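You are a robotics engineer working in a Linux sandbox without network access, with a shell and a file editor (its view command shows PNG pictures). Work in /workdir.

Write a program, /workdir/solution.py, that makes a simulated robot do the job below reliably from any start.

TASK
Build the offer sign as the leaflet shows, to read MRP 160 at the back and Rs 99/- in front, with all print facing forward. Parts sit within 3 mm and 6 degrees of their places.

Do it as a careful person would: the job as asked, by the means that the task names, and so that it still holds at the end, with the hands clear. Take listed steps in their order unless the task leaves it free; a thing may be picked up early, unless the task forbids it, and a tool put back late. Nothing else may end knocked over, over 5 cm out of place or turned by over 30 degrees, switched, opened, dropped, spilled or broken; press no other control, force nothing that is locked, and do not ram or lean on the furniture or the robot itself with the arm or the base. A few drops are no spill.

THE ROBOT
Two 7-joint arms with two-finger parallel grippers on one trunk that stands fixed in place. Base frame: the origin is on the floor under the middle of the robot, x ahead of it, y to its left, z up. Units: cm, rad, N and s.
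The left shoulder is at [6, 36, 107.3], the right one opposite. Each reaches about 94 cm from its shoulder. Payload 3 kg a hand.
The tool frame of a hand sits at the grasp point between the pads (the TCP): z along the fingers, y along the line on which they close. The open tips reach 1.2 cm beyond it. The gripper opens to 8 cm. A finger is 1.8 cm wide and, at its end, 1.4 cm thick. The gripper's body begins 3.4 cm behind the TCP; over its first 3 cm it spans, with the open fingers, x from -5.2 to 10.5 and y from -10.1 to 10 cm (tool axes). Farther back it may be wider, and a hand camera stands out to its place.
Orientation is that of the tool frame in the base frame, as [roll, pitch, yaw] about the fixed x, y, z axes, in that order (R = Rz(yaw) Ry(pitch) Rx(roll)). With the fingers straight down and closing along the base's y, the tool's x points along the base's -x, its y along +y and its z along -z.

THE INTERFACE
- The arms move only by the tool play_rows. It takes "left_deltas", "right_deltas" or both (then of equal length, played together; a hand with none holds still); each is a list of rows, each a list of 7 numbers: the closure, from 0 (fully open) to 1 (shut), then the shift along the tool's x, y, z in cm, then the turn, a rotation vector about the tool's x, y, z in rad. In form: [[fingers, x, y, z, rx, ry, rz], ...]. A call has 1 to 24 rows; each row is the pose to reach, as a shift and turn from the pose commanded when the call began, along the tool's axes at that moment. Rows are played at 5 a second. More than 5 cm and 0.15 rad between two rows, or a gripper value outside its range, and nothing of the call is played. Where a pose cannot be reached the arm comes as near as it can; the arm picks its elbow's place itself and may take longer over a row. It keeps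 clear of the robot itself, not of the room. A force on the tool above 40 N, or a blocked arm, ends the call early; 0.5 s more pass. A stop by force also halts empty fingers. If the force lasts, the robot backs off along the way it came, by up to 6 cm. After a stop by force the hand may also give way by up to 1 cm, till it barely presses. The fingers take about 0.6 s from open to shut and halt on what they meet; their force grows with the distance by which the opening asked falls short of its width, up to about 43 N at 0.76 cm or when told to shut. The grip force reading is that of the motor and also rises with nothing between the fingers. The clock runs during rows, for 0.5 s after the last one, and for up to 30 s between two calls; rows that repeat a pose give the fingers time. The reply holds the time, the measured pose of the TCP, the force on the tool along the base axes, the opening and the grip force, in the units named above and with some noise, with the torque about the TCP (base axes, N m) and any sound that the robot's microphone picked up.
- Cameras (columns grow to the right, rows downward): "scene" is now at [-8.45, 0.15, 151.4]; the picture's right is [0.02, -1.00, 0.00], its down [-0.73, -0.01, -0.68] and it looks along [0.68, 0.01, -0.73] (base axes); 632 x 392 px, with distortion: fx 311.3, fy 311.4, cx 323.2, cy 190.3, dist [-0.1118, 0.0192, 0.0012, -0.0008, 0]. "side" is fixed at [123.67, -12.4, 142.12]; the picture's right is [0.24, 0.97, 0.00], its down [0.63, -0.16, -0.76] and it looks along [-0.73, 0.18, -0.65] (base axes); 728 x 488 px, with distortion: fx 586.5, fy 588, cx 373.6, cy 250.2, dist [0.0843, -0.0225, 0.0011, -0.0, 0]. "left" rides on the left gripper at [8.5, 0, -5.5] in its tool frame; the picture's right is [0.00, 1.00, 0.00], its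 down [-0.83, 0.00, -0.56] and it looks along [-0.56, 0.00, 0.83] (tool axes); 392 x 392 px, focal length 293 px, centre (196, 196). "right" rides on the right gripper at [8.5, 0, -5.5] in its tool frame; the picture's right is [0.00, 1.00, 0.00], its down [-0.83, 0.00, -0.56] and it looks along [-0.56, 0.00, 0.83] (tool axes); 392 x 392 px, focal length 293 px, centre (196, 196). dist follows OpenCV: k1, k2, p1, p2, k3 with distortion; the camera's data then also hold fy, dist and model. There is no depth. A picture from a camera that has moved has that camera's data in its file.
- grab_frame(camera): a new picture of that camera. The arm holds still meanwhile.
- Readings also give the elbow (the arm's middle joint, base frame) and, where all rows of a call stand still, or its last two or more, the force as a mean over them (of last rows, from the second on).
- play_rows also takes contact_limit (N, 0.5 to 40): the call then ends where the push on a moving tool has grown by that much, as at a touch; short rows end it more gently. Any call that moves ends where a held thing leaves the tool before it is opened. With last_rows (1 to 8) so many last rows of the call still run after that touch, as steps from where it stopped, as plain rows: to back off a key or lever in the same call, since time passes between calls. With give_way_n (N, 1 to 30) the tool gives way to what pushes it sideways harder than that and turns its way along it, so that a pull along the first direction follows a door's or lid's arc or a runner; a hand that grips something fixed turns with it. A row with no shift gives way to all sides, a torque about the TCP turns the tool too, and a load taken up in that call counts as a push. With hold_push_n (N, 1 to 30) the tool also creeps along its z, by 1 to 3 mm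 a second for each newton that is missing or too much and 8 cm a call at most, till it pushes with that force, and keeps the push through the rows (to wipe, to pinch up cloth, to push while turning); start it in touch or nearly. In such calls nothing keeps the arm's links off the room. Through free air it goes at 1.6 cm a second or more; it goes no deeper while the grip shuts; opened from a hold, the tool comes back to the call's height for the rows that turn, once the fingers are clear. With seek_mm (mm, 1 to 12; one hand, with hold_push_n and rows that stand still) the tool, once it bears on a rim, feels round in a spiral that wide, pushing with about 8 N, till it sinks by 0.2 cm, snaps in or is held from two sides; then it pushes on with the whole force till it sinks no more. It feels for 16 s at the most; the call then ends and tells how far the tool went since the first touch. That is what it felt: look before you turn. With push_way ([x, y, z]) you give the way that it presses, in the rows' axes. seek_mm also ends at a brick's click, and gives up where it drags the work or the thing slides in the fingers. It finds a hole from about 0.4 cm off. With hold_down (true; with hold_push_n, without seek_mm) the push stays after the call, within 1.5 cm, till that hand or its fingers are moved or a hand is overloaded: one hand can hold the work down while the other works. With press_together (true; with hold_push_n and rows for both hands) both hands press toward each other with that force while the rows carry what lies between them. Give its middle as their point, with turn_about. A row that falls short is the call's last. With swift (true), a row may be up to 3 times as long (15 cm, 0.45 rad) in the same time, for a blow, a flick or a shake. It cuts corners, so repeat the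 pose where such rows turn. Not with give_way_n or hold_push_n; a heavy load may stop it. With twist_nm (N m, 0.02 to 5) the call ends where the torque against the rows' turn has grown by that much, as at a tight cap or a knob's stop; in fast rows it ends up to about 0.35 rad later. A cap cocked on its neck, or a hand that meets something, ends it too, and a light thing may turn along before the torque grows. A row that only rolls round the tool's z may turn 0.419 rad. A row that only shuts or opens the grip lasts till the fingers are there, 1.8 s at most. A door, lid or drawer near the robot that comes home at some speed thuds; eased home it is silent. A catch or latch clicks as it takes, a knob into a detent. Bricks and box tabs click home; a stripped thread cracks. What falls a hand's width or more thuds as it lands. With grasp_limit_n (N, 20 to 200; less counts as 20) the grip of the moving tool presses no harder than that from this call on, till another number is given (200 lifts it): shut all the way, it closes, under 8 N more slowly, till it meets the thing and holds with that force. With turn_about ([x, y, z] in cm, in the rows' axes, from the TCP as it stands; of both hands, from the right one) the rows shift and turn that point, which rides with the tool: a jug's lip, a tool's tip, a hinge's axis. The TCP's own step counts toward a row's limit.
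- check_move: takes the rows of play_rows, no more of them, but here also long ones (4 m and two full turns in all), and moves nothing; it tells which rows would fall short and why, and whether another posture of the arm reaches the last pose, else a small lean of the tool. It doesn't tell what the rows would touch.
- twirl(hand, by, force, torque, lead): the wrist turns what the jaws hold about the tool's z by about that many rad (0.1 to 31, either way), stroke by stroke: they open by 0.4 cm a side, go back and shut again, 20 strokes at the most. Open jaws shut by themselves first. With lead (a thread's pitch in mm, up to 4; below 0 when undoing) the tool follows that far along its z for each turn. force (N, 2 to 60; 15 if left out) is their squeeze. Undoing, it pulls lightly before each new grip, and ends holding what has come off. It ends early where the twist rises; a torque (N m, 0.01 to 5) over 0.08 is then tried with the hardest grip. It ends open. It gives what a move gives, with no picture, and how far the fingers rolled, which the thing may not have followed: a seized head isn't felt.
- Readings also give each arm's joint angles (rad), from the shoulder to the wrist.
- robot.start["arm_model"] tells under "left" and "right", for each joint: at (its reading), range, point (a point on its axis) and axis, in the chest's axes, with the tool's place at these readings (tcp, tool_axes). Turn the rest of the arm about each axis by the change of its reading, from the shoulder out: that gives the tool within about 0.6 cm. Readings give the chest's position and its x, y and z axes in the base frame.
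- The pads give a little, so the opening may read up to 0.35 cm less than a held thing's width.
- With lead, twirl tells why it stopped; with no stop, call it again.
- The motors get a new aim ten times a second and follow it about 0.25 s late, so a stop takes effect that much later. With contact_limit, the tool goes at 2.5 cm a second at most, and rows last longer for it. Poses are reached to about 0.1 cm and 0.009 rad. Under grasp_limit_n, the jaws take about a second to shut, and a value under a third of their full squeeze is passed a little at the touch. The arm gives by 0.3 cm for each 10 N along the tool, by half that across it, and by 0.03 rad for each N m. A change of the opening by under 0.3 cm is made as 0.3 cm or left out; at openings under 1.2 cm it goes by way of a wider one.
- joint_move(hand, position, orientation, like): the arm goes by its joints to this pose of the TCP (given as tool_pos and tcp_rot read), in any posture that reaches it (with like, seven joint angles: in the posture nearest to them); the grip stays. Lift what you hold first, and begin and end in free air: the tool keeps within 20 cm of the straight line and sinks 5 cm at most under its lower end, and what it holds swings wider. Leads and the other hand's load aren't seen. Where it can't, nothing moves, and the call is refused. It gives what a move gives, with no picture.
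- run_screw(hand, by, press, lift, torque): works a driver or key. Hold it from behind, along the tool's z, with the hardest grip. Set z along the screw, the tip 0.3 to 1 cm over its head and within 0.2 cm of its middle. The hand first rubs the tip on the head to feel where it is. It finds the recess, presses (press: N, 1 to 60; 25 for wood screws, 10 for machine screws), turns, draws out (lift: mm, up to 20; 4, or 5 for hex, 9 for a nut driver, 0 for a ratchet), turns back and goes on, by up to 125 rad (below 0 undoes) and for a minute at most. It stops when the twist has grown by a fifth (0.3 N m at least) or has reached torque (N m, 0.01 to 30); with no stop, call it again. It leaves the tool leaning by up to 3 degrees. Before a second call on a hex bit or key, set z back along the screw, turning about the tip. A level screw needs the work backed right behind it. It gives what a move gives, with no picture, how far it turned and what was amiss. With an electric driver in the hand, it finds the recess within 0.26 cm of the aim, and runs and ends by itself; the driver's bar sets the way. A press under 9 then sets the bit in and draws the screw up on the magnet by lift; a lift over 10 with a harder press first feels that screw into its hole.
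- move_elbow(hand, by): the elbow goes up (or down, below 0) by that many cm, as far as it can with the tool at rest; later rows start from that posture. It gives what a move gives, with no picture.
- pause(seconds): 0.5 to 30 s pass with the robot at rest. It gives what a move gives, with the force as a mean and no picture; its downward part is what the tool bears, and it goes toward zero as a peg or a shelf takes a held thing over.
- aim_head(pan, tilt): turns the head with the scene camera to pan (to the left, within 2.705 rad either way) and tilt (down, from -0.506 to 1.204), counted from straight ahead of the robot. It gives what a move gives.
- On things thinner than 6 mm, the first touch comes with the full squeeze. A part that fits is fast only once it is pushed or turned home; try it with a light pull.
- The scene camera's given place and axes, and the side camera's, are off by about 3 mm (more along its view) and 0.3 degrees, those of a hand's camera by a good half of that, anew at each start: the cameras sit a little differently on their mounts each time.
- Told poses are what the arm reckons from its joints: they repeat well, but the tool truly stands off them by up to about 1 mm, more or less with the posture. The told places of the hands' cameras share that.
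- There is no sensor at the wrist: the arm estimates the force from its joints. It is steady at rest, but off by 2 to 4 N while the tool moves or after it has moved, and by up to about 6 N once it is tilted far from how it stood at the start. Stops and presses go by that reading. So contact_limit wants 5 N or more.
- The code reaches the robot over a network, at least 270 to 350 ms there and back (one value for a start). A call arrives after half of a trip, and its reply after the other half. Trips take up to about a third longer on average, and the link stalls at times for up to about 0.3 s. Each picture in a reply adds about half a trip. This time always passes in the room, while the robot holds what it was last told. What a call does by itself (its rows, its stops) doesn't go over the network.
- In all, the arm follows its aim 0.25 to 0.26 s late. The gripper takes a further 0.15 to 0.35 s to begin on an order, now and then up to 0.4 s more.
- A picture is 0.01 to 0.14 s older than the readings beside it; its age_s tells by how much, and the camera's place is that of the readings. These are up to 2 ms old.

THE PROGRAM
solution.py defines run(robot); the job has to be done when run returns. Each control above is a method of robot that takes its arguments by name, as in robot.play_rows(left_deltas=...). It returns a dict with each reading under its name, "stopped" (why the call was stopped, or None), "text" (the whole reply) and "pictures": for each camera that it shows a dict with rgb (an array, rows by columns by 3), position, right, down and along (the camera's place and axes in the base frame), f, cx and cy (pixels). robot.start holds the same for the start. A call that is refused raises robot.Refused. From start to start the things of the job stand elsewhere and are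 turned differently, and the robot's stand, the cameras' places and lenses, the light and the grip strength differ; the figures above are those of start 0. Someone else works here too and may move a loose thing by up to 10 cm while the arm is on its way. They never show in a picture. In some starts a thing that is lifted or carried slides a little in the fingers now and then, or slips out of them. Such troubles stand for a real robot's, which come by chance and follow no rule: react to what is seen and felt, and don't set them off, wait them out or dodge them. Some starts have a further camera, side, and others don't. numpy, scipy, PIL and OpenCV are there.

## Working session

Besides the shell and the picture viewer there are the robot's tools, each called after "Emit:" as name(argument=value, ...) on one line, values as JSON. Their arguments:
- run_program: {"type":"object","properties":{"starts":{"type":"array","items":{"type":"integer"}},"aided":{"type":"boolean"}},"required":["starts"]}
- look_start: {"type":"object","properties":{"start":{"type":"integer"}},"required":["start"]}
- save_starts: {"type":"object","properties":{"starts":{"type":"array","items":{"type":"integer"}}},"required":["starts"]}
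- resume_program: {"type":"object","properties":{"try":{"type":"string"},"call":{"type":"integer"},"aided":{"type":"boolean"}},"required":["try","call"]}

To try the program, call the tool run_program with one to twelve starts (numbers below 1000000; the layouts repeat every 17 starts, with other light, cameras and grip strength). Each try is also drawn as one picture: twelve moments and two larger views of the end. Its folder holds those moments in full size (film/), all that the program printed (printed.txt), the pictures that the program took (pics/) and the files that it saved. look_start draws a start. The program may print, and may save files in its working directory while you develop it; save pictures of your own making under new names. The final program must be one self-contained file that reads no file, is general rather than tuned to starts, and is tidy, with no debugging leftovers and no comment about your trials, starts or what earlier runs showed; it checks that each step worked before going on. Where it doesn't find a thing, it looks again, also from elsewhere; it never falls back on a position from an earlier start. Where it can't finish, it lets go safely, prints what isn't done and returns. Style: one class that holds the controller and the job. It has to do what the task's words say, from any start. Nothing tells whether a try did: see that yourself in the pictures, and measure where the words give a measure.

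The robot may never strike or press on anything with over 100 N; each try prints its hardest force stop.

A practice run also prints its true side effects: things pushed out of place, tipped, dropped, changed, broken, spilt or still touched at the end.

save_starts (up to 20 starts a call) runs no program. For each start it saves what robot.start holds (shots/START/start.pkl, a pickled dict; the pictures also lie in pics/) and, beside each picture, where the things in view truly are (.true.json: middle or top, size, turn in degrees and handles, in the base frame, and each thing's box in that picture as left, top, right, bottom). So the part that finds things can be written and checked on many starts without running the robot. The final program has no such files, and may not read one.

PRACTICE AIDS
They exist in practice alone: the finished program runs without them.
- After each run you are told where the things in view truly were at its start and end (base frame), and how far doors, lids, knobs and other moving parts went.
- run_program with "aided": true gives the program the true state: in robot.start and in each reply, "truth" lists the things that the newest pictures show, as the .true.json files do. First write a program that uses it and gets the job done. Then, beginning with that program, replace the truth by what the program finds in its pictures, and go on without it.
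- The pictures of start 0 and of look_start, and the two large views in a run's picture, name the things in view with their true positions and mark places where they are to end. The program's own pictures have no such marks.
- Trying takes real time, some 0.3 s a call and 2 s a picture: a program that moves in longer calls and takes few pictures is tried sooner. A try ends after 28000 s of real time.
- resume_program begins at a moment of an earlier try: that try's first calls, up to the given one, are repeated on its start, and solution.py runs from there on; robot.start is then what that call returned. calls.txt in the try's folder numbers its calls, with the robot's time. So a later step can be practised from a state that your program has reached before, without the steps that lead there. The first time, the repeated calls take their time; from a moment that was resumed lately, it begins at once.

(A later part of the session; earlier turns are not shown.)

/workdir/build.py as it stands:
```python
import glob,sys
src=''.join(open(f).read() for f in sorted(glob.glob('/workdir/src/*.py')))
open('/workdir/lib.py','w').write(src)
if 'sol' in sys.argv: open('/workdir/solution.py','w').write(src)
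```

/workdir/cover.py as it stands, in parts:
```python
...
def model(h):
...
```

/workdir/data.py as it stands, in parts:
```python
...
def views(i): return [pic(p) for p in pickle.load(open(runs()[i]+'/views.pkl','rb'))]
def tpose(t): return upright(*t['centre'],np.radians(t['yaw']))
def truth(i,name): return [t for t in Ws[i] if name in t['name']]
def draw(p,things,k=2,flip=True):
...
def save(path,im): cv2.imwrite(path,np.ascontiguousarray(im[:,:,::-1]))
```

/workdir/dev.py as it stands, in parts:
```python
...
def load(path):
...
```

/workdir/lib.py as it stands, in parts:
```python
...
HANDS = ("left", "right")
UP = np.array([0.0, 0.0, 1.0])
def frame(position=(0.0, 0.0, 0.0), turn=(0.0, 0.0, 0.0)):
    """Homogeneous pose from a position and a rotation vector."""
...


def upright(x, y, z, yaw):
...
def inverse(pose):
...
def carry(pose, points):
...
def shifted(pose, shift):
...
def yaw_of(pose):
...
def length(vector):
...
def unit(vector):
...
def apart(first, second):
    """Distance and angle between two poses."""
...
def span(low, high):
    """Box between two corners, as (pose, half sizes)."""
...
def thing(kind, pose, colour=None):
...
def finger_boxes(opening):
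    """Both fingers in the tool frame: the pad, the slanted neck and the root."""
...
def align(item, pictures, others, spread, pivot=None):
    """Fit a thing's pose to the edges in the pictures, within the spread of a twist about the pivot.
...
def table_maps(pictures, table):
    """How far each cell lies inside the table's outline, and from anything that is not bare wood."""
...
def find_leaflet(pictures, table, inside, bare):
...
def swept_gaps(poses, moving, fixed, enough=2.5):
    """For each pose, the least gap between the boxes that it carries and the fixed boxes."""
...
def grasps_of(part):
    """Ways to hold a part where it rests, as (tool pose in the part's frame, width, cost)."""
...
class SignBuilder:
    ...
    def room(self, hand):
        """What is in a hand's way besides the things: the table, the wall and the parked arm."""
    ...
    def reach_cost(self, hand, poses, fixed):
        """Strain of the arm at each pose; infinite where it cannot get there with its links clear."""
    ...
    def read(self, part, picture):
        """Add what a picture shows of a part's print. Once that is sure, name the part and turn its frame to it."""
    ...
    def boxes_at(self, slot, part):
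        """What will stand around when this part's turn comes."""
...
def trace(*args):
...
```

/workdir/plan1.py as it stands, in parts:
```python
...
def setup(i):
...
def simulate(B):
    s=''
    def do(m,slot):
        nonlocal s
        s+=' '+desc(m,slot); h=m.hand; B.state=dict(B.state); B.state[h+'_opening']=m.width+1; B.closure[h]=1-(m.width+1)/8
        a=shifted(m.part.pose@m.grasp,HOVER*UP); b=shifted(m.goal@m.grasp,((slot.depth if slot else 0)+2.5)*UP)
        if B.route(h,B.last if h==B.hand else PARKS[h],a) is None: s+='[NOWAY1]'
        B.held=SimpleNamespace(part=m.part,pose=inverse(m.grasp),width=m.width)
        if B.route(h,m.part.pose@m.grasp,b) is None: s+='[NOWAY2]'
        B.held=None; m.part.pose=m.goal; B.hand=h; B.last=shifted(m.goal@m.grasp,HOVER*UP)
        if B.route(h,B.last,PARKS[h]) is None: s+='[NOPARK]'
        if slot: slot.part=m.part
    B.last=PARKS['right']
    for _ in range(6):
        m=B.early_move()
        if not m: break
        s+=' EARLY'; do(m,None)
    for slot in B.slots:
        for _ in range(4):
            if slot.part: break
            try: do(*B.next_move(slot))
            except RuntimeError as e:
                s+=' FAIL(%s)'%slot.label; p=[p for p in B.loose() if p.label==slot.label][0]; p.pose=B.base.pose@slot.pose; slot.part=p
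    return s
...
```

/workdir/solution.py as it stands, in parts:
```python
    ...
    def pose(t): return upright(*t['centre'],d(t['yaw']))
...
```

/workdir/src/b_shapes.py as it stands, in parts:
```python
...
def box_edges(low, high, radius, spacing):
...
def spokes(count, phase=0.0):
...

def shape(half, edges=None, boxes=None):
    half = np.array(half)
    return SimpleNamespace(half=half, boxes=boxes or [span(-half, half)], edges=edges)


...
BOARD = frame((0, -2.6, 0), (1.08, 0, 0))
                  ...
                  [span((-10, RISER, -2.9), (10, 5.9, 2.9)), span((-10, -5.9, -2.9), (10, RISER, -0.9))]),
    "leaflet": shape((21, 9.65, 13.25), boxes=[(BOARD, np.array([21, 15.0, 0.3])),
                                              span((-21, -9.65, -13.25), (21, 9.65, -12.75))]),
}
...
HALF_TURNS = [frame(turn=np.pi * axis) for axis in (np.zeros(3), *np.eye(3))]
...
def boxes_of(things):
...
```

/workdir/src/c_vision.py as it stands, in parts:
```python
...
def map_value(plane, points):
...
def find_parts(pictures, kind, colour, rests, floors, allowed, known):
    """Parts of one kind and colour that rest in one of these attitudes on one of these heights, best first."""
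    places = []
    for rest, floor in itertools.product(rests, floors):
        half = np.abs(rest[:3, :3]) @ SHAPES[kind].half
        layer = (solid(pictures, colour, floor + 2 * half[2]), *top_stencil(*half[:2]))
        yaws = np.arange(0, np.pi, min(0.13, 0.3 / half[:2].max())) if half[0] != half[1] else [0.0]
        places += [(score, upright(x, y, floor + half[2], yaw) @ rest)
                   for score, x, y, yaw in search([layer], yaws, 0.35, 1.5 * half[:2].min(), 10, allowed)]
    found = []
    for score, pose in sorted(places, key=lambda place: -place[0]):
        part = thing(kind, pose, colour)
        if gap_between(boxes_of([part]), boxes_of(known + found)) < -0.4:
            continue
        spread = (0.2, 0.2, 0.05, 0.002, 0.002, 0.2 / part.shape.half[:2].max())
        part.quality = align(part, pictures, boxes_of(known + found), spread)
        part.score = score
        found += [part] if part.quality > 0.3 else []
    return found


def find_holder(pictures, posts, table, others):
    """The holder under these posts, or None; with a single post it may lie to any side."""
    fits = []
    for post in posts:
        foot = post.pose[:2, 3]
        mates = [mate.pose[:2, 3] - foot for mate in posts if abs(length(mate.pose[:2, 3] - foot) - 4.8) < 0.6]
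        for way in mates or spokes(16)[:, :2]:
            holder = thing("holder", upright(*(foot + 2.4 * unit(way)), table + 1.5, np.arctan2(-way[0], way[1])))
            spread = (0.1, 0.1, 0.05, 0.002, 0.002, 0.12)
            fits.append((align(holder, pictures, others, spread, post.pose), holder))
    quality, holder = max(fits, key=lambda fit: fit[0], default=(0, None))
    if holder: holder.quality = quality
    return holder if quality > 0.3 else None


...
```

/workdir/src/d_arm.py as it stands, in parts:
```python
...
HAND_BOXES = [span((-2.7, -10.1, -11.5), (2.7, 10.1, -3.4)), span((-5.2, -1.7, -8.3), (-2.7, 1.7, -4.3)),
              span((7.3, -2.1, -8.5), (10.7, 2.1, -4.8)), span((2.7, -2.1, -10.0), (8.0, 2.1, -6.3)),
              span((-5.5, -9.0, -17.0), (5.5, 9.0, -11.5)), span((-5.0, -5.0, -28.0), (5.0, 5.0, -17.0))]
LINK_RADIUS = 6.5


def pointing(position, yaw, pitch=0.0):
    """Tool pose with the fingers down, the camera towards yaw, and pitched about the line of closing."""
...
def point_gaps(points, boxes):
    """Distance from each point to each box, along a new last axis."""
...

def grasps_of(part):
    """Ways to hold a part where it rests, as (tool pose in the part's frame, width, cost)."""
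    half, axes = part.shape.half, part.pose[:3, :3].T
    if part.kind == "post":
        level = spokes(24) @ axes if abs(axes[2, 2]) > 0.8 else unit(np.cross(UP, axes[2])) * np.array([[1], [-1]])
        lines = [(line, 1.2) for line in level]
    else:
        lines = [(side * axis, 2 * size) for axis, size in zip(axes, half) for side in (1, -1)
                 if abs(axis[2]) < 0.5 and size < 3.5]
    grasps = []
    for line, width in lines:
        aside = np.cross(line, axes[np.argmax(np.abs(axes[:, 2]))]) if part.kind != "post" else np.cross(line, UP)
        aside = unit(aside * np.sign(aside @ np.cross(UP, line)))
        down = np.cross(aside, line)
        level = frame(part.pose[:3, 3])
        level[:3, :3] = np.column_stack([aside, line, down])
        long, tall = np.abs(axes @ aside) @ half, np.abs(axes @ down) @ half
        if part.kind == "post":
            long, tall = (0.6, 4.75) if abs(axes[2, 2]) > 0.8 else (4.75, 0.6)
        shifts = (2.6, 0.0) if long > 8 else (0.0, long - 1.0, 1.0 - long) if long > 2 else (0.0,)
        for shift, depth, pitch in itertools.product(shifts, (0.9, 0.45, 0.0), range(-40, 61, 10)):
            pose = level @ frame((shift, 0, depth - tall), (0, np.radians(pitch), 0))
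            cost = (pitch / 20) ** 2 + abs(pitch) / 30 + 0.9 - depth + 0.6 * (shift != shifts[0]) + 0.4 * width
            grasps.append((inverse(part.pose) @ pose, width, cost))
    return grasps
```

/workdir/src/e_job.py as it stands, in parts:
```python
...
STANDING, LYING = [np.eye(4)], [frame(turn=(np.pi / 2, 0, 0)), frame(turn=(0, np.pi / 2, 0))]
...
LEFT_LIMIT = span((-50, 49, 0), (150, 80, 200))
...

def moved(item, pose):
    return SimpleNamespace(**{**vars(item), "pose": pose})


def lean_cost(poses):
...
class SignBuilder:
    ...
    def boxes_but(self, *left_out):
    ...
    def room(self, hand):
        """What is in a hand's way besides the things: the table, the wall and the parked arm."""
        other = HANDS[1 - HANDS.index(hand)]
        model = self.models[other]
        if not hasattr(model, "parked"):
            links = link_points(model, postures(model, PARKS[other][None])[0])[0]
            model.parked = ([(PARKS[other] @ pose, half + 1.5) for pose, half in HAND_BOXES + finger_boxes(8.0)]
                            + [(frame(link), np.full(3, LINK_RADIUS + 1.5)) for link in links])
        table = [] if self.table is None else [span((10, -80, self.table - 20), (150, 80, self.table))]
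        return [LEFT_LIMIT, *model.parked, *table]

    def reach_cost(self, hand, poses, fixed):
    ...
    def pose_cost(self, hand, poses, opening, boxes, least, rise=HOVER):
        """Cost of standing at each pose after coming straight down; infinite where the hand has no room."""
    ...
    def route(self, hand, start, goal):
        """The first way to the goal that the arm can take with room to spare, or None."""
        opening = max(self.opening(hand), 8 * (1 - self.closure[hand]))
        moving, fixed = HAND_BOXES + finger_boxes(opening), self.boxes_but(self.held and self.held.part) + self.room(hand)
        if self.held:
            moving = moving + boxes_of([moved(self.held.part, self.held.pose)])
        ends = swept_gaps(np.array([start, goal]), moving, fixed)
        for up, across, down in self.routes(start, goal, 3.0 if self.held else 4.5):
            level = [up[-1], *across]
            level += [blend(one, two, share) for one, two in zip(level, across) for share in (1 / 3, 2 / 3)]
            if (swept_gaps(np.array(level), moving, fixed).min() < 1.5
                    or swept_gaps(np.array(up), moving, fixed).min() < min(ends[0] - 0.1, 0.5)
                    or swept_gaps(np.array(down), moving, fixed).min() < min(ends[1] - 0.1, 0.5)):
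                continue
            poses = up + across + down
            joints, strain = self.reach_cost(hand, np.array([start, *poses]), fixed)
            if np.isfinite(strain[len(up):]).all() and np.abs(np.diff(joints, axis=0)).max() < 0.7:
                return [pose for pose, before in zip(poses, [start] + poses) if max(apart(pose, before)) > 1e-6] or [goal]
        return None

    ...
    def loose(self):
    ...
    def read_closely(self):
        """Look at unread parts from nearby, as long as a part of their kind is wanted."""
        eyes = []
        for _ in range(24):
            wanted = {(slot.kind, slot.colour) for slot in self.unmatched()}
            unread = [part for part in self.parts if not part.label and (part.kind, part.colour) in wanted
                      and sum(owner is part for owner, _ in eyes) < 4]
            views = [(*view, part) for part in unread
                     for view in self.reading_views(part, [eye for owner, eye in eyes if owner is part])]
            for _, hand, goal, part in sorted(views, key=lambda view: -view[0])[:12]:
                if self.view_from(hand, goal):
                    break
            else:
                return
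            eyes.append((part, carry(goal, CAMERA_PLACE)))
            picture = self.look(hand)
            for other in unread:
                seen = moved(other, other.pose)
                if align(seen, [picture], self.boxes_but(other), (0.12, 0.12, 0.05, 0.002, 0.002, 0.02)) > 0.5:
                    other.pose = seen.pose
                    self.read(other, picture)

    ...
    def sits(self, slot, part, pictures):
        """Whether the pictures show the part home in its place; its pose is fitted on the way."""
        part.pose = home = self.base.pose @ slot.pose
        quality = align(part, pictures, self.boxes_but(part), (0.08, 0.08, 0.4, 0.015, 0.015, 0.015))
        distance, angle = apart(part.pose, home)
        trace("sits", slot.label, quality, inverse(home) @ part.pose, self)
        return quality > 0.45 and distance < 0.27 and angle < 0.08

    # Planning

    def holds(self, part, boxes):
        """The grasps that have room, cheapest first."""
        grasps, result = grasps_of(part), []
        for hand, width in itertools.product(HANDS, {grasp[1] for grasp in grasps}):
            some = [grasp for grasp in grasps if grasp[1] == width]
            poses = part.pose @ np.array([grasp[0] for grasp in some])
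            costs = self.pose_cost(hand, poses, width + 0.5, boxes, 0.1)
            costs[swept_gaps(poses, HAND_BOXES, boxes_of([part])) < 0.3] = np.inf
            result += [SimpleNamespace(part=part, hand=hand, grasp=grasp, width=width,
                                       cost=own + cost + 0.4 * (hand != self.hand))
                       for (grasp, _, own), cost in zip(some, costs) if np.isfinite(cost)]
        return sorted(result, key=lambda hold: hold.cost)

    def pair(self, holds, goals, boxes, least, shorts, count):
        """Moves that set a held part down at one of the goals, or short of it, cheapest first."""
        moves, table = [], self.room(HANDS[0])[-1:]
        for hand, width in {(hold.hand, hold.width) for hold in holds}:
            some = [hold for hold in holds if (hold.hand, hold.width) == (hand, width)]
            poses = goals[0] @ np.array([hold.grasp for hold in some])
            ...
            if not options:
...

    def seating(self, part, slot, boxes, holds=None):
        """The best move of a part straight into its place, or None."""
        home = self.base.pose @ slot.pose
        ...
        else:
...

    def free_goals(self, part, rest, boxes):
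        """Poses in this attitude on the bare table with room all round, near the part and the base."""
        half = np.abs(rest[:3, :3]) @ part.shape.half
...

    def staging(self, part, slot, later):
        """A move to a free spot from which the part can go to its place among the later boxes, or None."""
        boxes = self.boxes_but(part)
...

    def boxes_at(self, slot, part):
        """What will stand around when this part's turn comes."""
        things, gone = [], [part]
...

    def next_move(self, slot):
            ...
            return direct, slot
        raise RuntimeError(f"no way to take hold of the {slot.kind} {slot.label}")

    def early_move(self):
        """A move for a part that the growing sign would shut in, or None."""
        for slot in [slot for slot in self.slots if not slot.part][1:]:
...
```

```bash
cd /workdir && cat > diag2.py <<'E'
from plan1 import *
def diag(i,label):
    B=setup(i); p=[q for q in B.parts if q.label==label][0]
    slot=[s for s in B.slots if s.label==label][0]
    boxes=B.boxes_at(slot,p); print(p.pose[:3,3],np.degrees(yaw_of(p.pose)),B.models['left'].limits.T)
    gs=grasps_of(p); out=[]
    for roll,yaw in itertools.product((0,-5,5,-10,10,-15,15,-20,20),(0,-10,10,-20,20)):
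        for hand in HANDS:
            for width in {g[1] for g in gs}:
                some=[g for g in gs if g[1]==width]
                poses=np.array([p.pose@frame(turn=(0,0,np.radians(yaw)))@g[0]@frame(turn=(np.radians(roll),0,0)) for g in some])
                fixed=boxes+B.room(hand); op=width+0.5+0.03*(abs(roll)+abs(yaw))
                gf=swept_gaps(poses,finger_boxes(op),fixed); gh=swept_gaps(poses,HAND_BOXES,fixed)
                j,st=B.reach_cost(hand,poses,fixed)
                for g,a,b,s,T,q in zip(some,gf,gh,st,poses,j):
                    if np.isfinite(s) and min(a,b)>0: out.append((abs(roll)+abs(yaw),hand[0],roll,yaw,width,round(np.degrees(np.arccos(-T[2,2]))),'gf%.1f gh%.1f s%.1f'%(a,b,s),round(T[2,3]-74,1),q))
    out.sort(key=lambda o:o[0]); print(i,label,len(out))
    for o in out[:12]: print('   ',*o)
for i,l in ((7,'6'),(8,'6')): diag(i,l)
E
python diag2.py
```

```text
[82.6  3.2 76.3] 95.0 [[-2.86 -1.73 -2.86  0.1  -2.86 -0.58 -3.65]
 [ 2.86  1.73  2.86  3.04  2.86  3.12  2.08]]
7 6 26
    20 l 10 -10 1.8 14 gf0.5 gh0.0 s0.7 4.6 [0.39 1.29 0.   0.78 0.15 0.85 1.8 ]
    20 r 20 0 2.8 28 gf2.1 gh0.4 s0.3 4.6 [ 0.46  1.31  0.    0.82  0.37  0.59 -3.1 ]
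    30 l -10 -20 1.8 10 gf0.3 gh0.1 s0.9 4.6 [ 0.41  1.38  0.    0.6  -0.03  0.99 -1.41]
    30 l 10 -20 1.8 10 gf0.3 gh0.4 s0.9 4.6 [ 0.41  1.38  0.    0.6  -0.03  0.99  1.73]
    30 l 10 -20 1.8 14 gf0.4 gh0.0 s0.6 4.6 [0.38 1.33 0.   0.7  0.19 0.92 1.6 ]
    30 r -20 10 2.8 36 gf1.2 gh0.1 s0.2 3.7 [ 0.47  1.29  0.    0.92  0.62  0.42 -0.39]
    30 r -20 10 2.8 28 gf1.2 gh0.0 s0.8 3.7 [ 0.44  1.41  0.    0.66  0.44  0.72 -0.16]
    30 r -20 10 2.8 36 gf1.6 gh0.4 s0.2 4.1 [ 0.47  1.28  0.    0.93  0.62  0.42 -0.39]
    30 r -20 10 2.8 28 gf1.7 gh0.4 s0.8 4.1 [ 0.44  1.39  0.    0.68  0.44  0.72 -0.17]
    30 r -20 10 2.8 36 gf1.8 gh0.5 s0.2 4.6 [ 0.47  1.27  0.    0.95  0.62  0.42 -0.39]
    30 r -20 10 2.8 28 gf2.1 gh0.5 s0.7 4.6 [ 0.44  1.37  0.    0.7   0.44  0.72 -0.17]
    30 l 20 10 2.8 53 gf1.1 gh0.4 s0.6 4.6 [ 0.54  1.36  0.    0.75 -1.1   1.02 -1.56]
[82.4  7.5 76.3] -119.0 [[-2.86 -1.73 -2.86  0.1  -2.86 -0.58 -3.65]
 [ 2.86  1.73  2.86  3.04  2.86  3.12  2.08]]
8 6 54
    25 l 5 -20 2.8 21 gf2.0 gh0.3 s0.0 3.7 [ 0.33  1.17  0.    1.04  0.39  0.71 -0.82]
    25 l 5 -20 2.8 11 gf2.1 gh0.4 s0.5 3.7 [ 0.33  1.31  0.    0.73  0.19  1.   -0.63]
    25 l 5 -20 2.8 21 gf2.4 gh0.4 s0.0 4.1 [ 0.33  1.16  0.    1.05  0.39  0.71 -0.81]
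    25 l 5 -20 2.8 11 gf2.5 gh0.4 s0.5 4.1 [ 0.33  1.3   0.    0.74  0.19  1.   -0.63]
    25 l 5 -20 2.8 21 gf2.5 gh0.4 s0.0 4.6 [ 0.33  1.15  0.    1.05  0.39  0.71 -0.81]
    25 l 5 -20 2.8 11 gf2.5 gh0.4 s0.4 4.6 [ 0.33  1.29  0.    0.76  0.19  1.   -0.63]
    25 l 5 20 2.8 11 gf2.1 gh0.3 s0.1 3.7 [ 0.38  1.25  0.    0.86 -0.16  0.88 -2.82]
    25 l 5 20 2.8 11 gf2.5 gh0.3 s0.1 4.1 [ 0.38  1.24  0.    0.87 -0.16  0.89 -2.82]
    25 l 5 20 2.8 11 gf2.5 gh0.3 s0.0 4.6 [ 0.38  1.22  0.    0.88 -0.16  0.89 -2.82]
    25 l 15 -10 2.8 25 gf1.5 gh0.3 s0.0 3.7 [ 0.3   1.21  0.    0.96  0.52  0.81 -0.76]
    25 l 15 -10 2.8 25 gf1.9 gh0.3 s0.0 4.1 [ 0.3   1.2   0.    0.97  0.52  0.81 -0.76]
    25 l 15 -10 2.8 25 gf2.4 gh0.3 s0.0 4.6 [ 0.3   1.19  0.    0.98  0.52  0.82 -0.76]
```

```bash
cd /workdir && ls runs | tail -5; d=$(ls -d runs/009* | head -1); ls $d $d/pics | head -40; head -c 600 $d/pics/$(ls $d/pics | grep json | tail -1); echo; head -20 $d/calls.txt | cut -c1-200; df -h /workdir | tail -1; python - <<'E'
import pickle,glob
v=pickle.load(open(sorted(glob.glob('/workdir/runs/009*/views.pkl'))[0],'rb'))
print(v[-1]['truth'][:3]); print(v[-1]['state']['text'])
E
```

```text
009_start29
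009_start30
009_start31
009_start32
009_start33
runs/009_start27:
calls.txt
film
film.png
log.txt
pics
printed.txt
solution.py
views.pkl

runs/009_start27/pics:
000_left.json
000_left.png
000_right.json
000_right.png
000_scene.json
000_scene.png
000_side.json
000_side.png
007_scene.json
007_scene.png
009_right.json
009_right.png
012_right.json
012_right.png
014_right.json
014_right.png
017_right.json
017_right.png
023_left.json
023_left.png
025_left.json
025_left.png
028_left.json
028_left.png
030_left.json
030_left.png
036_right.json
036_right.png
043_right.json
{"position": [54.32, 2.13, 96.46], "right": [0.0044, 1.0, 0.0048], "down": [0.8281, -0.0063, 0.5605], "along": [0.5605, 0.0015, -0.8281], "f": 292.7, "cx": 196.0, "cy": 196.0, "age_s": 0.04}
1 1.3 s play_rows
2 4.0 s play_rows
3 5.1 s play_rows
4 7.6 s play_rows
5 9.0 s aim_head
6 9.4 s grab_frame
7 12.6 s play_rows
8 13.0 s grab_frame
9 16.4 s play_rows
10 16.8 s grab_frame
11 19.2 s play_rows
12 19.5 s grab_frame
13 23.0 s play_rows
14 23.4 s grab_frame
15 28.2 s play_rows
16 29.9 s play_rows
17 33.4 s play_rows
18 33.7 s grab_frame
19 37.3 s play_rows
20 37.7 s grab_frame
/dev/vda        252G  1.8G   80G   3% /
[{'name': 'sign base', 'centre': [62.8, 2.1, 76.9], 'size': [20.0, 11.8, 5.8], 'yaw': 0.0, 'tilt': 0, 'foot_top_z': [74.0, 79.8]}, {'name': 'red word block', 'centre': [87.6, 11.8, 76.3], 'size': [2.8, 1.8, 4.6], 'yaw': -20.0, 'tilt': 0, 'foot_top_z': [74.0, 78.6]}, {'name': 'white one block', 'centre': [38.7, -11.6, 76.3], 'size': [2.8, 1.8, 4.6], 'yaw': 124.0, 'tilt': 0, 'foot_top_z': [74.0, 78.6]}]Traceback (most recent call last):
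  File "<stdin>", line 3, in <module>
KeyError: 'text'
```

```bash
cd /workdir && cat t5.py | head -40; cat > t7.py <<'E'
from data import *
import sys
vs=views(0); t=truth(0,'leaflet')[0]; print(t)
L=thing('leaflet',tpose(t))
ims=[draw(vs[k],[L],1) for k in (4,5,6,7,8,1)]
ims=[cv2.resize(i,(392,392)) for i in ims]
save('v/a.png',np.vstack([np.hstack(ims[:3]),np.hstack(ims[3:])]))
E
python t7.py
```

```text
import pickle,numpy as np
np.set_printoptions(precision=2,suppress=True,linewidth=200)
rows=pickle.load(open('glyph.pkl','rb'))
for lab in sorted({r[1] for r in rows}):
    T=[];B=[]
    for i,l,k,c,E in rows:
        if l!=lab: continue
        for F,C in E:
            if C[k]>0: G=F.copy(); G[k,c]=0; T.append((C[k],F[k,c],G.max()))
            elif C.max()>0: B.append((C.max(),F.max()))
    T=np.array(T);B=np.array(B)
    print(lab.ljust(6),' '.join('c%d-%d n%d true %s d %s |'%(a,b,m.sum(),np.percentile(T[m,1],[5,50]),np.percentile(T[m,1]-T[m,2],[5,50])) for a,b in((0,3),(3,5),(5,20)) for m in [(T[:,0]>=a)&(T[:,0]<b)] if m.any()),'blank',np.percentile(B[:,1],[50,95,100]))
res=[]
for i,l,k,c,E in rows:
    L=0
    for F,C in E: L=L+(np.minimum(C/6,1)**2)[:,None]*(-np.log(1-np.clip(F,0,.97)**2)-0.25)
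    o=np.sort(L.ravel())[::-1]; ok=L[k,c]==o[0]; res.append((ok,o[0],o[0]-o[1],i,l))
print('wrong',[(i,l,round(a,2),round(b,2)) for ok,a,b,i,l in res if not ok])
print('weak',[(i,l,round(a,2),round(b,2)) for ok,a,b,i,l in res if ok and (a<.3 or b<.15)],len(res))
{'name': 'sign leaflet', 'centre': [62.7, 36.5, 87.3], 'size': [42.0, 19.3, 26.5], 'yaw': 2.0, 'tilt': 0, 'foot_top_z': [74.0, 100.5], 'box': [470, 71, 759, 404]}
```

View /workdir/v/a.png

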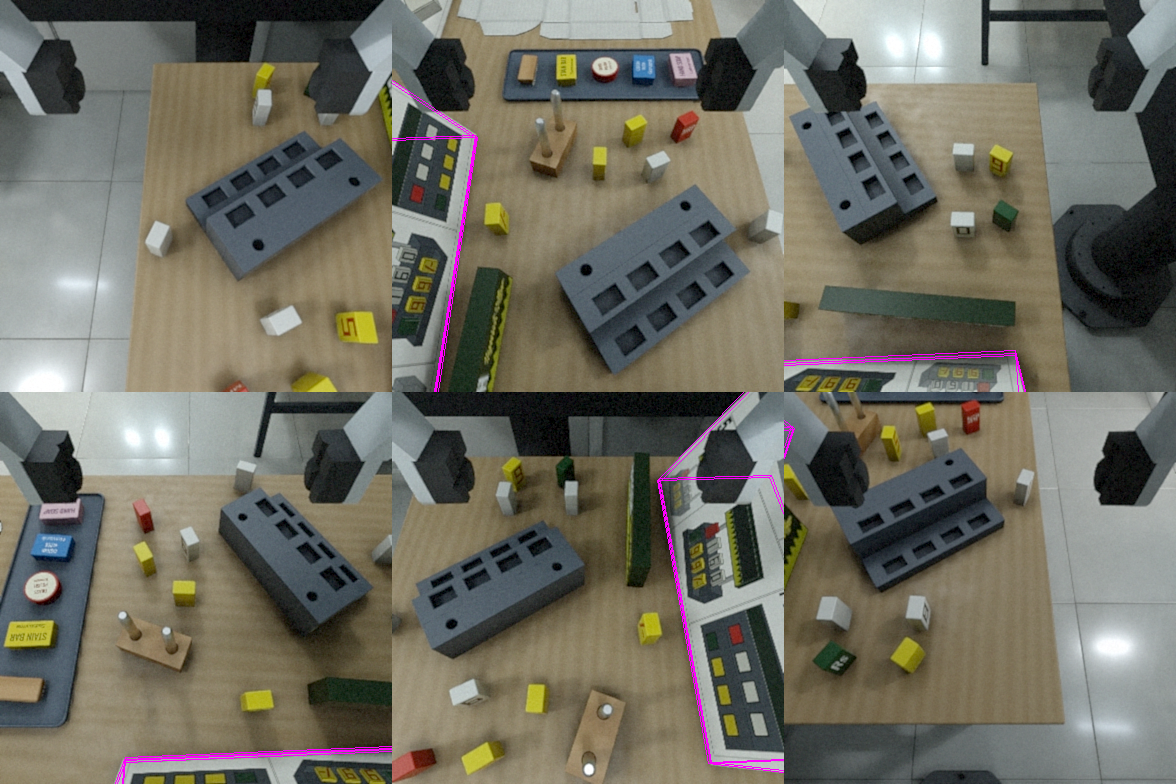

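```bash
cd /workdir && python - <<'E'
s=open('src/b_shapes.py').read()
s=s.replace('''def shape(half, edges=None, boxes=None):''','''def leaflet_edges():
    rim = box_edges((-21, -15, 0), (21, 15, 0.1), 0.0, 1.0)
    return np.column_stack([carry(BOARD, rim[:, :3]), rim[:, 3:6] @ BOARD[:3, :3].T, rim[:, 6:9] @ BOARD[:3, :3].T,
                            rim[:, 9:]])


def shape(half, edges, boxes=None):''')
s=s.replace('''"leaflet": shape((21, 9.65, 13.25), boxes=[(BOARD, np.array([21, 15.0, 0.3])),
                                              span((-21, -9.65, -13.25), (21, 9.65, -12.75))]),''','''"leaflet": shape((21, 9.65, 13.25), leaflet_edges(),
                     [(BOARD, np.array([21, 15.0, 0.24])), span((-21, -9.65, -13.25), (21, 9.65, -12.8))]),''')
open('src/b_shapes.py','w').write(s)
E
python build.py; cat > t7.py <<'E'
from data import *
for i in range(17):
    vs=views(i); vs=[v for v in vs[:9]]; t=truth(i,'leaflet')[0]
    ins,bare=table_maps(vs,74.0); L=find_leaflet(vs,74.0,ins,bare); hv=[v for v in vs if v.camera in HANDS]
    e=lambda:(inverse(tpose(t))@L.pose)
    a=e(); q=align(L,hv,[],(0.5,0.5,0.02,0.001,0.001,0.025)); b=e()
    print(i,a[:2,3],round(np.degrees(yaw_of(a)),1),'->',b[:3,3],round(np.degrees(yaw_of(b)),1),round(q,2))
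E
python t7.py
```

```text
0 [ 0.46 -0.12] -0.0 -> [ 0.1   0.03 -0.04] 0.1 0.66
1 [-0.09 -0.08] 0.0 -> [ 0.01  0.5  -0.02] 0.3 0.78
2 [ 0.37 -0.29] 1.0 -> [ 0.21 -0.14 -0.04] 0.1 0.69
3 [ 0.59 -0.09] 0.0 -> [ 0.24  0.52 -0.05] 0.2 0.81
4 [ 0.13 -0.07] -1.0 -> [-0.12  0.17 -0.05] -0.5 0.63
5 [0.05 0.05] 0.0 -> [-0.29  0.59 -0.05] -0.4 0.67
6 [0.35 0.2 ] -1.0 -> [ 0.14  0.51 -0.05] -0.3 0.8
7 [ 0.2  -0.05] 0.0 -> [ 0.29  0.3  -0.04] -0.3 0.7
8 [-0.09 -0.  ] -0.0 -> [-0.09  0.16 -0.03] 0.6 0.88
9 [-0.04 -0.15] -0.0 -> [-0.11  0.1  -0.02] -0.3 0.69
10 [ 0.29 -0.1 ] 0.0 -> [ 0.07  0.18 -0.03] 0.0 0.67
11 [-0.12  0.03] 1.0 -> [-0.34  0.17 -0.03] -0.0 0.66
12 [ 0.19 -0.26] -0.0 -> [-0.07  0.11 -0.03] -0.3 0.76
13 [-0.09 -0.03] -0.0 -> [-0.27  0.35 -0.06] 0.1 0.73
14 [0.15 0.  ] 0.0 -> [ 0.02  0.64 -0.06] -0.5 0.63
15 [0.32 0.08] -0.0 -> [ 0.04  0.71 -0.05] -0.1 0.52
16 [ 0.33 -0.09] 1.0 -> [ 0.02  0.12 -0.05] 1.0 0.77
```

```bash
cd /workdir && python - <<'E'
import re
s=open('src/b_shapes.py').read()
a=s.index('def leaflet_edges'); b=s.index('def shape(half')
s=s[:a]+s[b:]
s=s.replace('''shape((21, 9.65, 13.25), leaflet_edges(),
                     [(BOARD, np.array([21, 15.0, 0.24])), span((-21, -9.65, -13.25), (21, 9.65, -12.8))]),''','''shape((21, 9.65, 13.25), None,
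                     [(BOARD, np.array([21, 15.0, 0.5])), span((-21, -9.65, -13.25), (21, 9.65, -12.75))]),''')
open('src/b_shapes.py','w').write(s)

s=open('src/c_vision.py').read()
s=s.replace('''        part.quality = align(part, pictures, boxes_of(known + found), spread)
        part.score = score
        found += [part] if part.quality > 0.3 else []
''','''        quality = align(part, pictures, boxes_of(known + found), spread)
        trace("candidate", part, score, quality)
        if quality > 0.3 if kind == "post" else quality > 0.6 and score + quality > 1.3:
            found.append(part)
''')
s=s.replace('''    if holder: holder.quality = quality
    return holder if quality > 0.3 else None''','''    return holder if quality > 0.6 else None''')
open('src/c_vision.py','w').write(s)

s=open('src/d_arm.py').read()
a=s.index('def grasps_of')
s=s[:a]+'''def grasps_of(part, skews):
    """Ways to hold a part where it rests, as (tool pose in the part's frame, room between the pads, cost).

    A skew is a roll and a yaw by which the pads are off the part's faces as they close."""
    half, axes = part.shape.half, part.pose[:3, :3].T
    if part.kind == "post":
        level = spokes(24) if abs(axes[2, 2]) > 0.8 else unit(np.cross(UP, axes[2])) * np.array([[1], [-1]])
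        lines = [(unit(line - (line @ axes[2]) * axes[2]), 1.2, axes[2]) for line in level]
    else:
        lines = [(side * axes[index], 2 * half[index], axes[index - 1]) for index in range(3) for side in (1, -1)
                 if abs(axes[index, 2]) < 0.6 and half[index] < 3.5]
    grasps = []
    for line, width, axis in lines:
        down = min((side * way for way in (axis, np.cross(line, axis)) for side in (1, -1)), key=lambda way: way[2])
        level = frame(part.pose[:3, 3])
        level[:3, :3] = np.column_stack([np.cross(line, down), line, down])
        long, _, tall = (np.abs(axes @ level[:3, :3]) * half[:, None]).max(0)
        long, tall = max(long, half.min()), max(tall, half.min())
        shifts = (2.6, 0.0) if long > 8 else (0.0, long - 1.0, 1.0 - long) if long > 2 else (0.0,)
        for (roll, yaw), shift, depth in itertools.product(np.radians(skews), shifts, (0.9, 0.45, 0.0)):
            skewed = inverse(part.pose) @ level @ upright(shift, 0, depth - tall, yaw) @ frame(turn=(roll, 0, 0))
            slack = 2.4 * abs(roll) + 1.8 * abs(yaw)
            cost = 0.9 - depth + 0.6 * (shift != shifts[0]) + 0.4 * width + 4 * slack
            grasps += [(skewed @ pose, round(width + slack, 2), cost + (pitch / 20) ** 2 + abs(pitch) / 30)
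                       for pitch, pose in PITCHES.items()]
    return grasps
'''
s=s.replace('''LINK_RADIUS = 6.5
''','''LINK_RADIUS = 6.5
PITCHES = {pitch: frame(turn=(0, np.radians(pitch), 0)) for pitch in range(-40, 61, 10)}
SQUARE, SKEWED = [(0, 0)], list(itertools.product((-20, -10, 0, 10, 20), repeat=2))
''')
open('src/d_arm.py','w').write(s)

s=open('src/e_job.py').read()
a=s.index('    # Planning')
open('src/e_job.py','w').write(s[:a])
E
cat > src/f_plan.py <<'E'
    # Planning

    def holds(self, part, boxes, skews=SQUARE):
        """The grasps that have room, cheapest first."""
        grasps, result = grasps_of(part, skews), []
        for hand, width in itertools.product(HANDS, {grasp[1] for grasp in grasps}):
            some = [grasp for grasp in grasps if grasp[1] == width]
            poses = part.pose @ np.array([grasp[0] for grasp in some])
            costs = self.pose_cost(hand, poses, width + 0.5, boxes, 0.1)
            costs[swept_gaps(poses, HAND_BOXES, boxes_of([part])) < 0.3] = np.inf
            result += [SimpleNamespace(part=part, hand=hand, grasp=grasp, width=width, slot=None,
                                       cost=own + cost + 0.4 * (hand != self.hand))
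                       for (grasp, _, own), cost in zip(some, costs) if np.isfinite(cost)]
        return sorted(result, key=lambda hold: hold.cost)

    def pair(self, holds, goals, boxes, least, count, shorts=(0.0,)):
        """Moves that set a held part down at one of the goals, or short of it, cheapest first."""
        moves = []
        for hand, width in {(hold.hand, hold.width) for hold in holds} if goals else ():
            some = [hold for hold in holds if (hold.hand, hold.width) == (hand, width)]
            poses = goals[0] @ np.array([hold.grasp for hold in some])
            costs = np.array([hold.cost for hold in some]) + lean_cost(poses)
            costs[swept_gaps(poses, HAND_BOXES + finger_boxes(width), [self.table_box()]) < 0.3] = np.inf
            options = [(some[index], costs[index] + short, goal, short) for index in np.argsort(costs)[:count]
                       if np.isfinite(costs[index]) for goal in goals for short in shorts]
            if not options:
                continue
            poses = np.array([shifted(goal, short * UP) @ hold.grasp for hold, _, goal, short in options])
            extra = self.pose_cost(hand, poses, width + 0.45, boxes, least)
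            moves += [altered(hold, cost=cost + more, goal=goal, short=short)
                      for (hold, cost, goal, short), more in zip(options, extra) if np.isfinite(more)]
        return sorted(moves, key=lambda move: move.cost)

    def seating(self, holds, slot, boxes):
        """The best move of a part straight into its place, or None."""
        home = self.base.pose @ slot.pose
        if slot.kind == "post":
            goals = [home @ frame(turn=yaw * UP) for yaw in np.radians(np.arange(0, 360, 15))]
            moves = [move for turn in HALF_TURNS[:2]
                     for move in self.pair(holds, [goal @ turn for goal in goals], boxes, 0.1, 12)]
        else:
            moves = self.pair(holds, [home], boxes, 0.0, 40, (0.0, 0.3, 0.6) if slot.kind == "block" else (0.0,))
        return cheapest(altered(move, slot=slot) for move in moves)

    def free_goals(self, part, rest, boxes):
        """Poses in this attitude on the bare table with room all round, near the part and the base."""
        half = np.abs(rest[:3, :3]) @ part.shape.half
        spots = np.array(list(itertools.product(np.arange(30, 85, 3.0), np.arange(-24, 34, 3.0),
                                                [self.table + half[2]])))
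        spots = spots[(map_value(self.bare, spots) > 2.5) & (map_value(self.inside, spots) > 4.0)]
        room = np.minimum(point_gaps(spots, boxes).min(1), map_value(self.inside, spots))
        costs = (0.03 * length(spots - part.pose[:3, 3]) + 0.03 * length(spots - self.base.pose[:3, 3])
                 + 0.5 * np.maximum(7 - room, 0))
        footprint, goals = np.array(list(itertools.product((-1, -0.5, 0, 0.5, 1), (-1, 1), [0]))) * half, []
        for spot in spots[np.argsort(costs)]:
            poses = np.array([upright(*spot, yaw) for yaw in yaw_of(self.base.pose) + np.radians(np.arange(0, 360, 30))])
            gaps = swept_gaps(poses @ rest, part.shape.boxes, boxes, 3.0)
            goals += [pose @ rest for pose, gap in zip(poses, gaps)
                      if gap > 2.8 and map_value(self.bare, carry(pose, footprint)).min() > 1.2]
            if len(goals) > 300:
                break
        return goals

    def set_downs(self, holds, rests, later=()):
        """Moves to free spots on the table in one of these attitudes, cheapest first."""
        part = holds[0].part
        boxes = self.boxes_but(part)
        moves = [move for rest in rests
                 for move in self.pair(holds, self.free_goals(part, rest, boxes + list(later)), boxes, 0.3, 6)]
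        return sorted(moves, key=lambda move: move.cost)

    def staging(self, holds, slot, later):
        """A move to a free spot from which the part can go to its place among the later boxes, or None."""
        best, tried = None, []
        for move in self.set_downs(holds, STANDING, later) if holds else ():
            if len(tried) >= 24 or (best and move.cost + 1.0 > best.cost):
                break
            if sum(apart(move.goal, goal)[1] < 0.1 for goal in tried) >= 3 or any(goal is move.goal for goal in tried):
                continue
            tried.append(move.goal)
            onward = self.seating(self.holds(altered(move.part, pose=move.goal), later), slot, later)
            if onward:
                best = cheapest([best, altered(move, cost=move.cost + onward.cost + 2)])
        return best

    def best_move(self, holds, slot):
        """The best move with one of these grasps of a part: into its place, or to a spot on the way there."""
        if not holds:
            return None
        boxes = self.boxes_but(holds[0].part)
        direct = self.seating(holds, slot, boxes)
        return direct if direct and direct.cost < 9 else cheapest([direct, self.staging(holds, slot, boxes)])

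    def next_move(self, slot):
        """The next move towards filling this place."""
        parts = [part for part in self.loose() if part.label == slot.label]
        if not parts:
            raise RuntimeError(f"the {slot.kind} {slot.label} is not to be seen")
        for skews in (SQUARE, SKEWED):
            move = cheapest(self.best_move(self.holds(part, self.boxes_but(part), skews), slot) for part in parts)
            if move:
                return move
        raise RuntimeError(f"no way to take hold of the {slot.kind} {slot.label}")

    def boxes_at(self, slot, part):
        """What will stand around when this part's turn comes."""
        things, gone = [], [part]
        for earlier in self.slots[:[other is slot for other in self.slots].index(True)]:
            fitting = [other for other in self.loose() if other.label == earlier.label
                       and not any(other is one for one in gone)]
            if not earlier.part:
                gone += fitting[:1]
                things.append(thing(earlier.kind, self.base.pose @ earlier.pose))
        return self.boxes_but(*gone) + boxes_of(things)

    def early_move(self):
        """A move for a part that the growing sign would shut in, or None."""
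        for slot in [slot for slot in self.slots if not slot.part][1:]:
            for part in [part for part in self.loose() if part.label == slot.label and part.kind != "post"]:
                later = self.boxes_at(slot, part)
                holds = self.holds(part, later)
                if not holds or holds[0].cost > 7:
                    move = self.staging(self.holds(part, self.boxes_but(part)), slot, later)
                    if move and (not holds or move.cost < holds[0].cost + 6):
                        return move
        return None

E
python - <<'E'
s=open('/workdir/src/e_job.py').read()
s=s.replace('''def moved(item, pose):
    return SimpleNamespace(**{**vars(item), "pose": pose})
''','''def altered(item, **changes):
    return SimpleNamespace(**{**vars(item), **changes})


def cheapest(moves):
    return min(filter(None, moves), key=lambda move: move.cost, default=None)
''')
s=s.replace('moved(self.held.part, self.held.pose)','altered(self.held.part, pose=self.held.pose)').replace('moved(other, other.pose)','altered(other)')
s=s.replace('''        table = [] if self.table is None else [span((10, -80, self.table - 20), (150, 80, self.table))]
        return [LEFT_LIMIT, *model.parked, *table]
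''','''        return [LEFT_LIMIT, *model.parked] + ([self.table_box()] if self.table else [])

    def table_box(self):
        return span((10, -80, self.table - 20), (150, 80, self.table))
''')
open('/workdir/src/e_job.py','w').write(s)
s=open('/workdir/plan1.py').read()
s=s.replace("do(*B.next_move(slot))","m=B.next_move(slot); do(m,m.slot)")
open('/workdir/plan1.py','w').write(s)
E
python build.py; (python plan1.py 0 2 4 > p1.txt 2>&1 & python plan1.py 5 7 8 > p2.txt 2>&1; wait); cat p1.txt p2.txt
```

```text
0  MRP:r20/w2.8/c4.4 1:r0/w1.8/c0.7 6:r0/w1.8/c1.4 0:r0/w1.8/c0.7 Rs:r0/w2.8/c1.2 9:r0/w1.8/c4.0 *9:r30/w2.8/c13.0 9:r0/w1.8/c3.8 */-:l0/w2.8/c8.0 /-:r0/w1.8/c4.3 post:l0/w1.2/c0.9 post:l0/w1.2/c1.1 BLEACH:r10/w2.8/c4.2 t19
2  MRP:l10/w2.1/c3.7 1:l0/w1.8/c1.2 6:l0/w1.8/c0.8 *0:l0/w2.8/c4.2 0:l0/w1.8/c0.7 Rs:l10/w2.8/c3.0 9:l0/w1.8/c3.8 9:l0/w1.8/c4.1 */-:l10/w2.2/c10.8 /-:l0/w1.8/c3.8 post:l0/w1.2/c0.5 post:l0/w1.2/c0.5 BLEACH:l0/w2.4/c2.9 t21
4  MRP:r0/w1.8/c0.9 1:r0/w1.8/c1.1 6:r20/w1.8/c4.1 0:r0/w1.8/c0.7 Rs:l0/w2.8/c1.9 9:l0/w1.8/c3.8 *9:r0/w2.8/c7.7 9:r0/w1.8/c3.8 */-:l14/w3.2/c12.0 /-:r0/w1.8/c4.2 post:l0/w1.2/c0.9 post:l0/w1.2/c0.5 BLEACH:l0/w2.4/c1.3 t24
5  MRP:r0/w1.8/c1.0 1:r0/w1.8/c0.7 6:r0/w1.8/c0.7 0:r0/w1.8/c1.2 Rs:r0/w2.8/c2.5 9:r0/w1.8/c3.8 *9:l0/w2.8/c7.6 9:l0/w1.8/c3.8 */-:l10/w2.8/c8.6 /-:l0/w1.8/c3.8 post:l0/w1.2/c0.5 post:l0/w1.2/c0.5 BLEACH:l20/w3.2/c5.8 t24
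7  MRP:r0/w1.8/c1.1 1:r10/w1.8/c2.1 6:l10/w2.9/c8.5 0:l0/w1.8/c1.2 Rs:l0/w2.8/c1.1 9:r0/w1.8/c4.2 *9:r0/w2.8/c6.9 9:r0/w1.8/c3.8 /-:r0/w1.8/c3.8 post:l0/w1.2/c0.9 post:l0/w1.2/c0.5 BLEACH:r10/w2.4/c4.2 t17
8  MRP:r0/w1.8/c0.7 1:l0/w1.8/c1.2 *6:l14/w3.9/c10.1 6:l0/w1.8/c0.7 0:r0/w1.8/c1.2 Rs:l0/w2.8/c2.0 9:l0/w1.8/c3.8 9:l0/w1.8/c3.8 /-:l0/w1.8/c3.8 post:l0/w1.2/c0.5 post:l0/w1.2/c0.5 BLEACH:l0/w2.4/c2.9 t12
```

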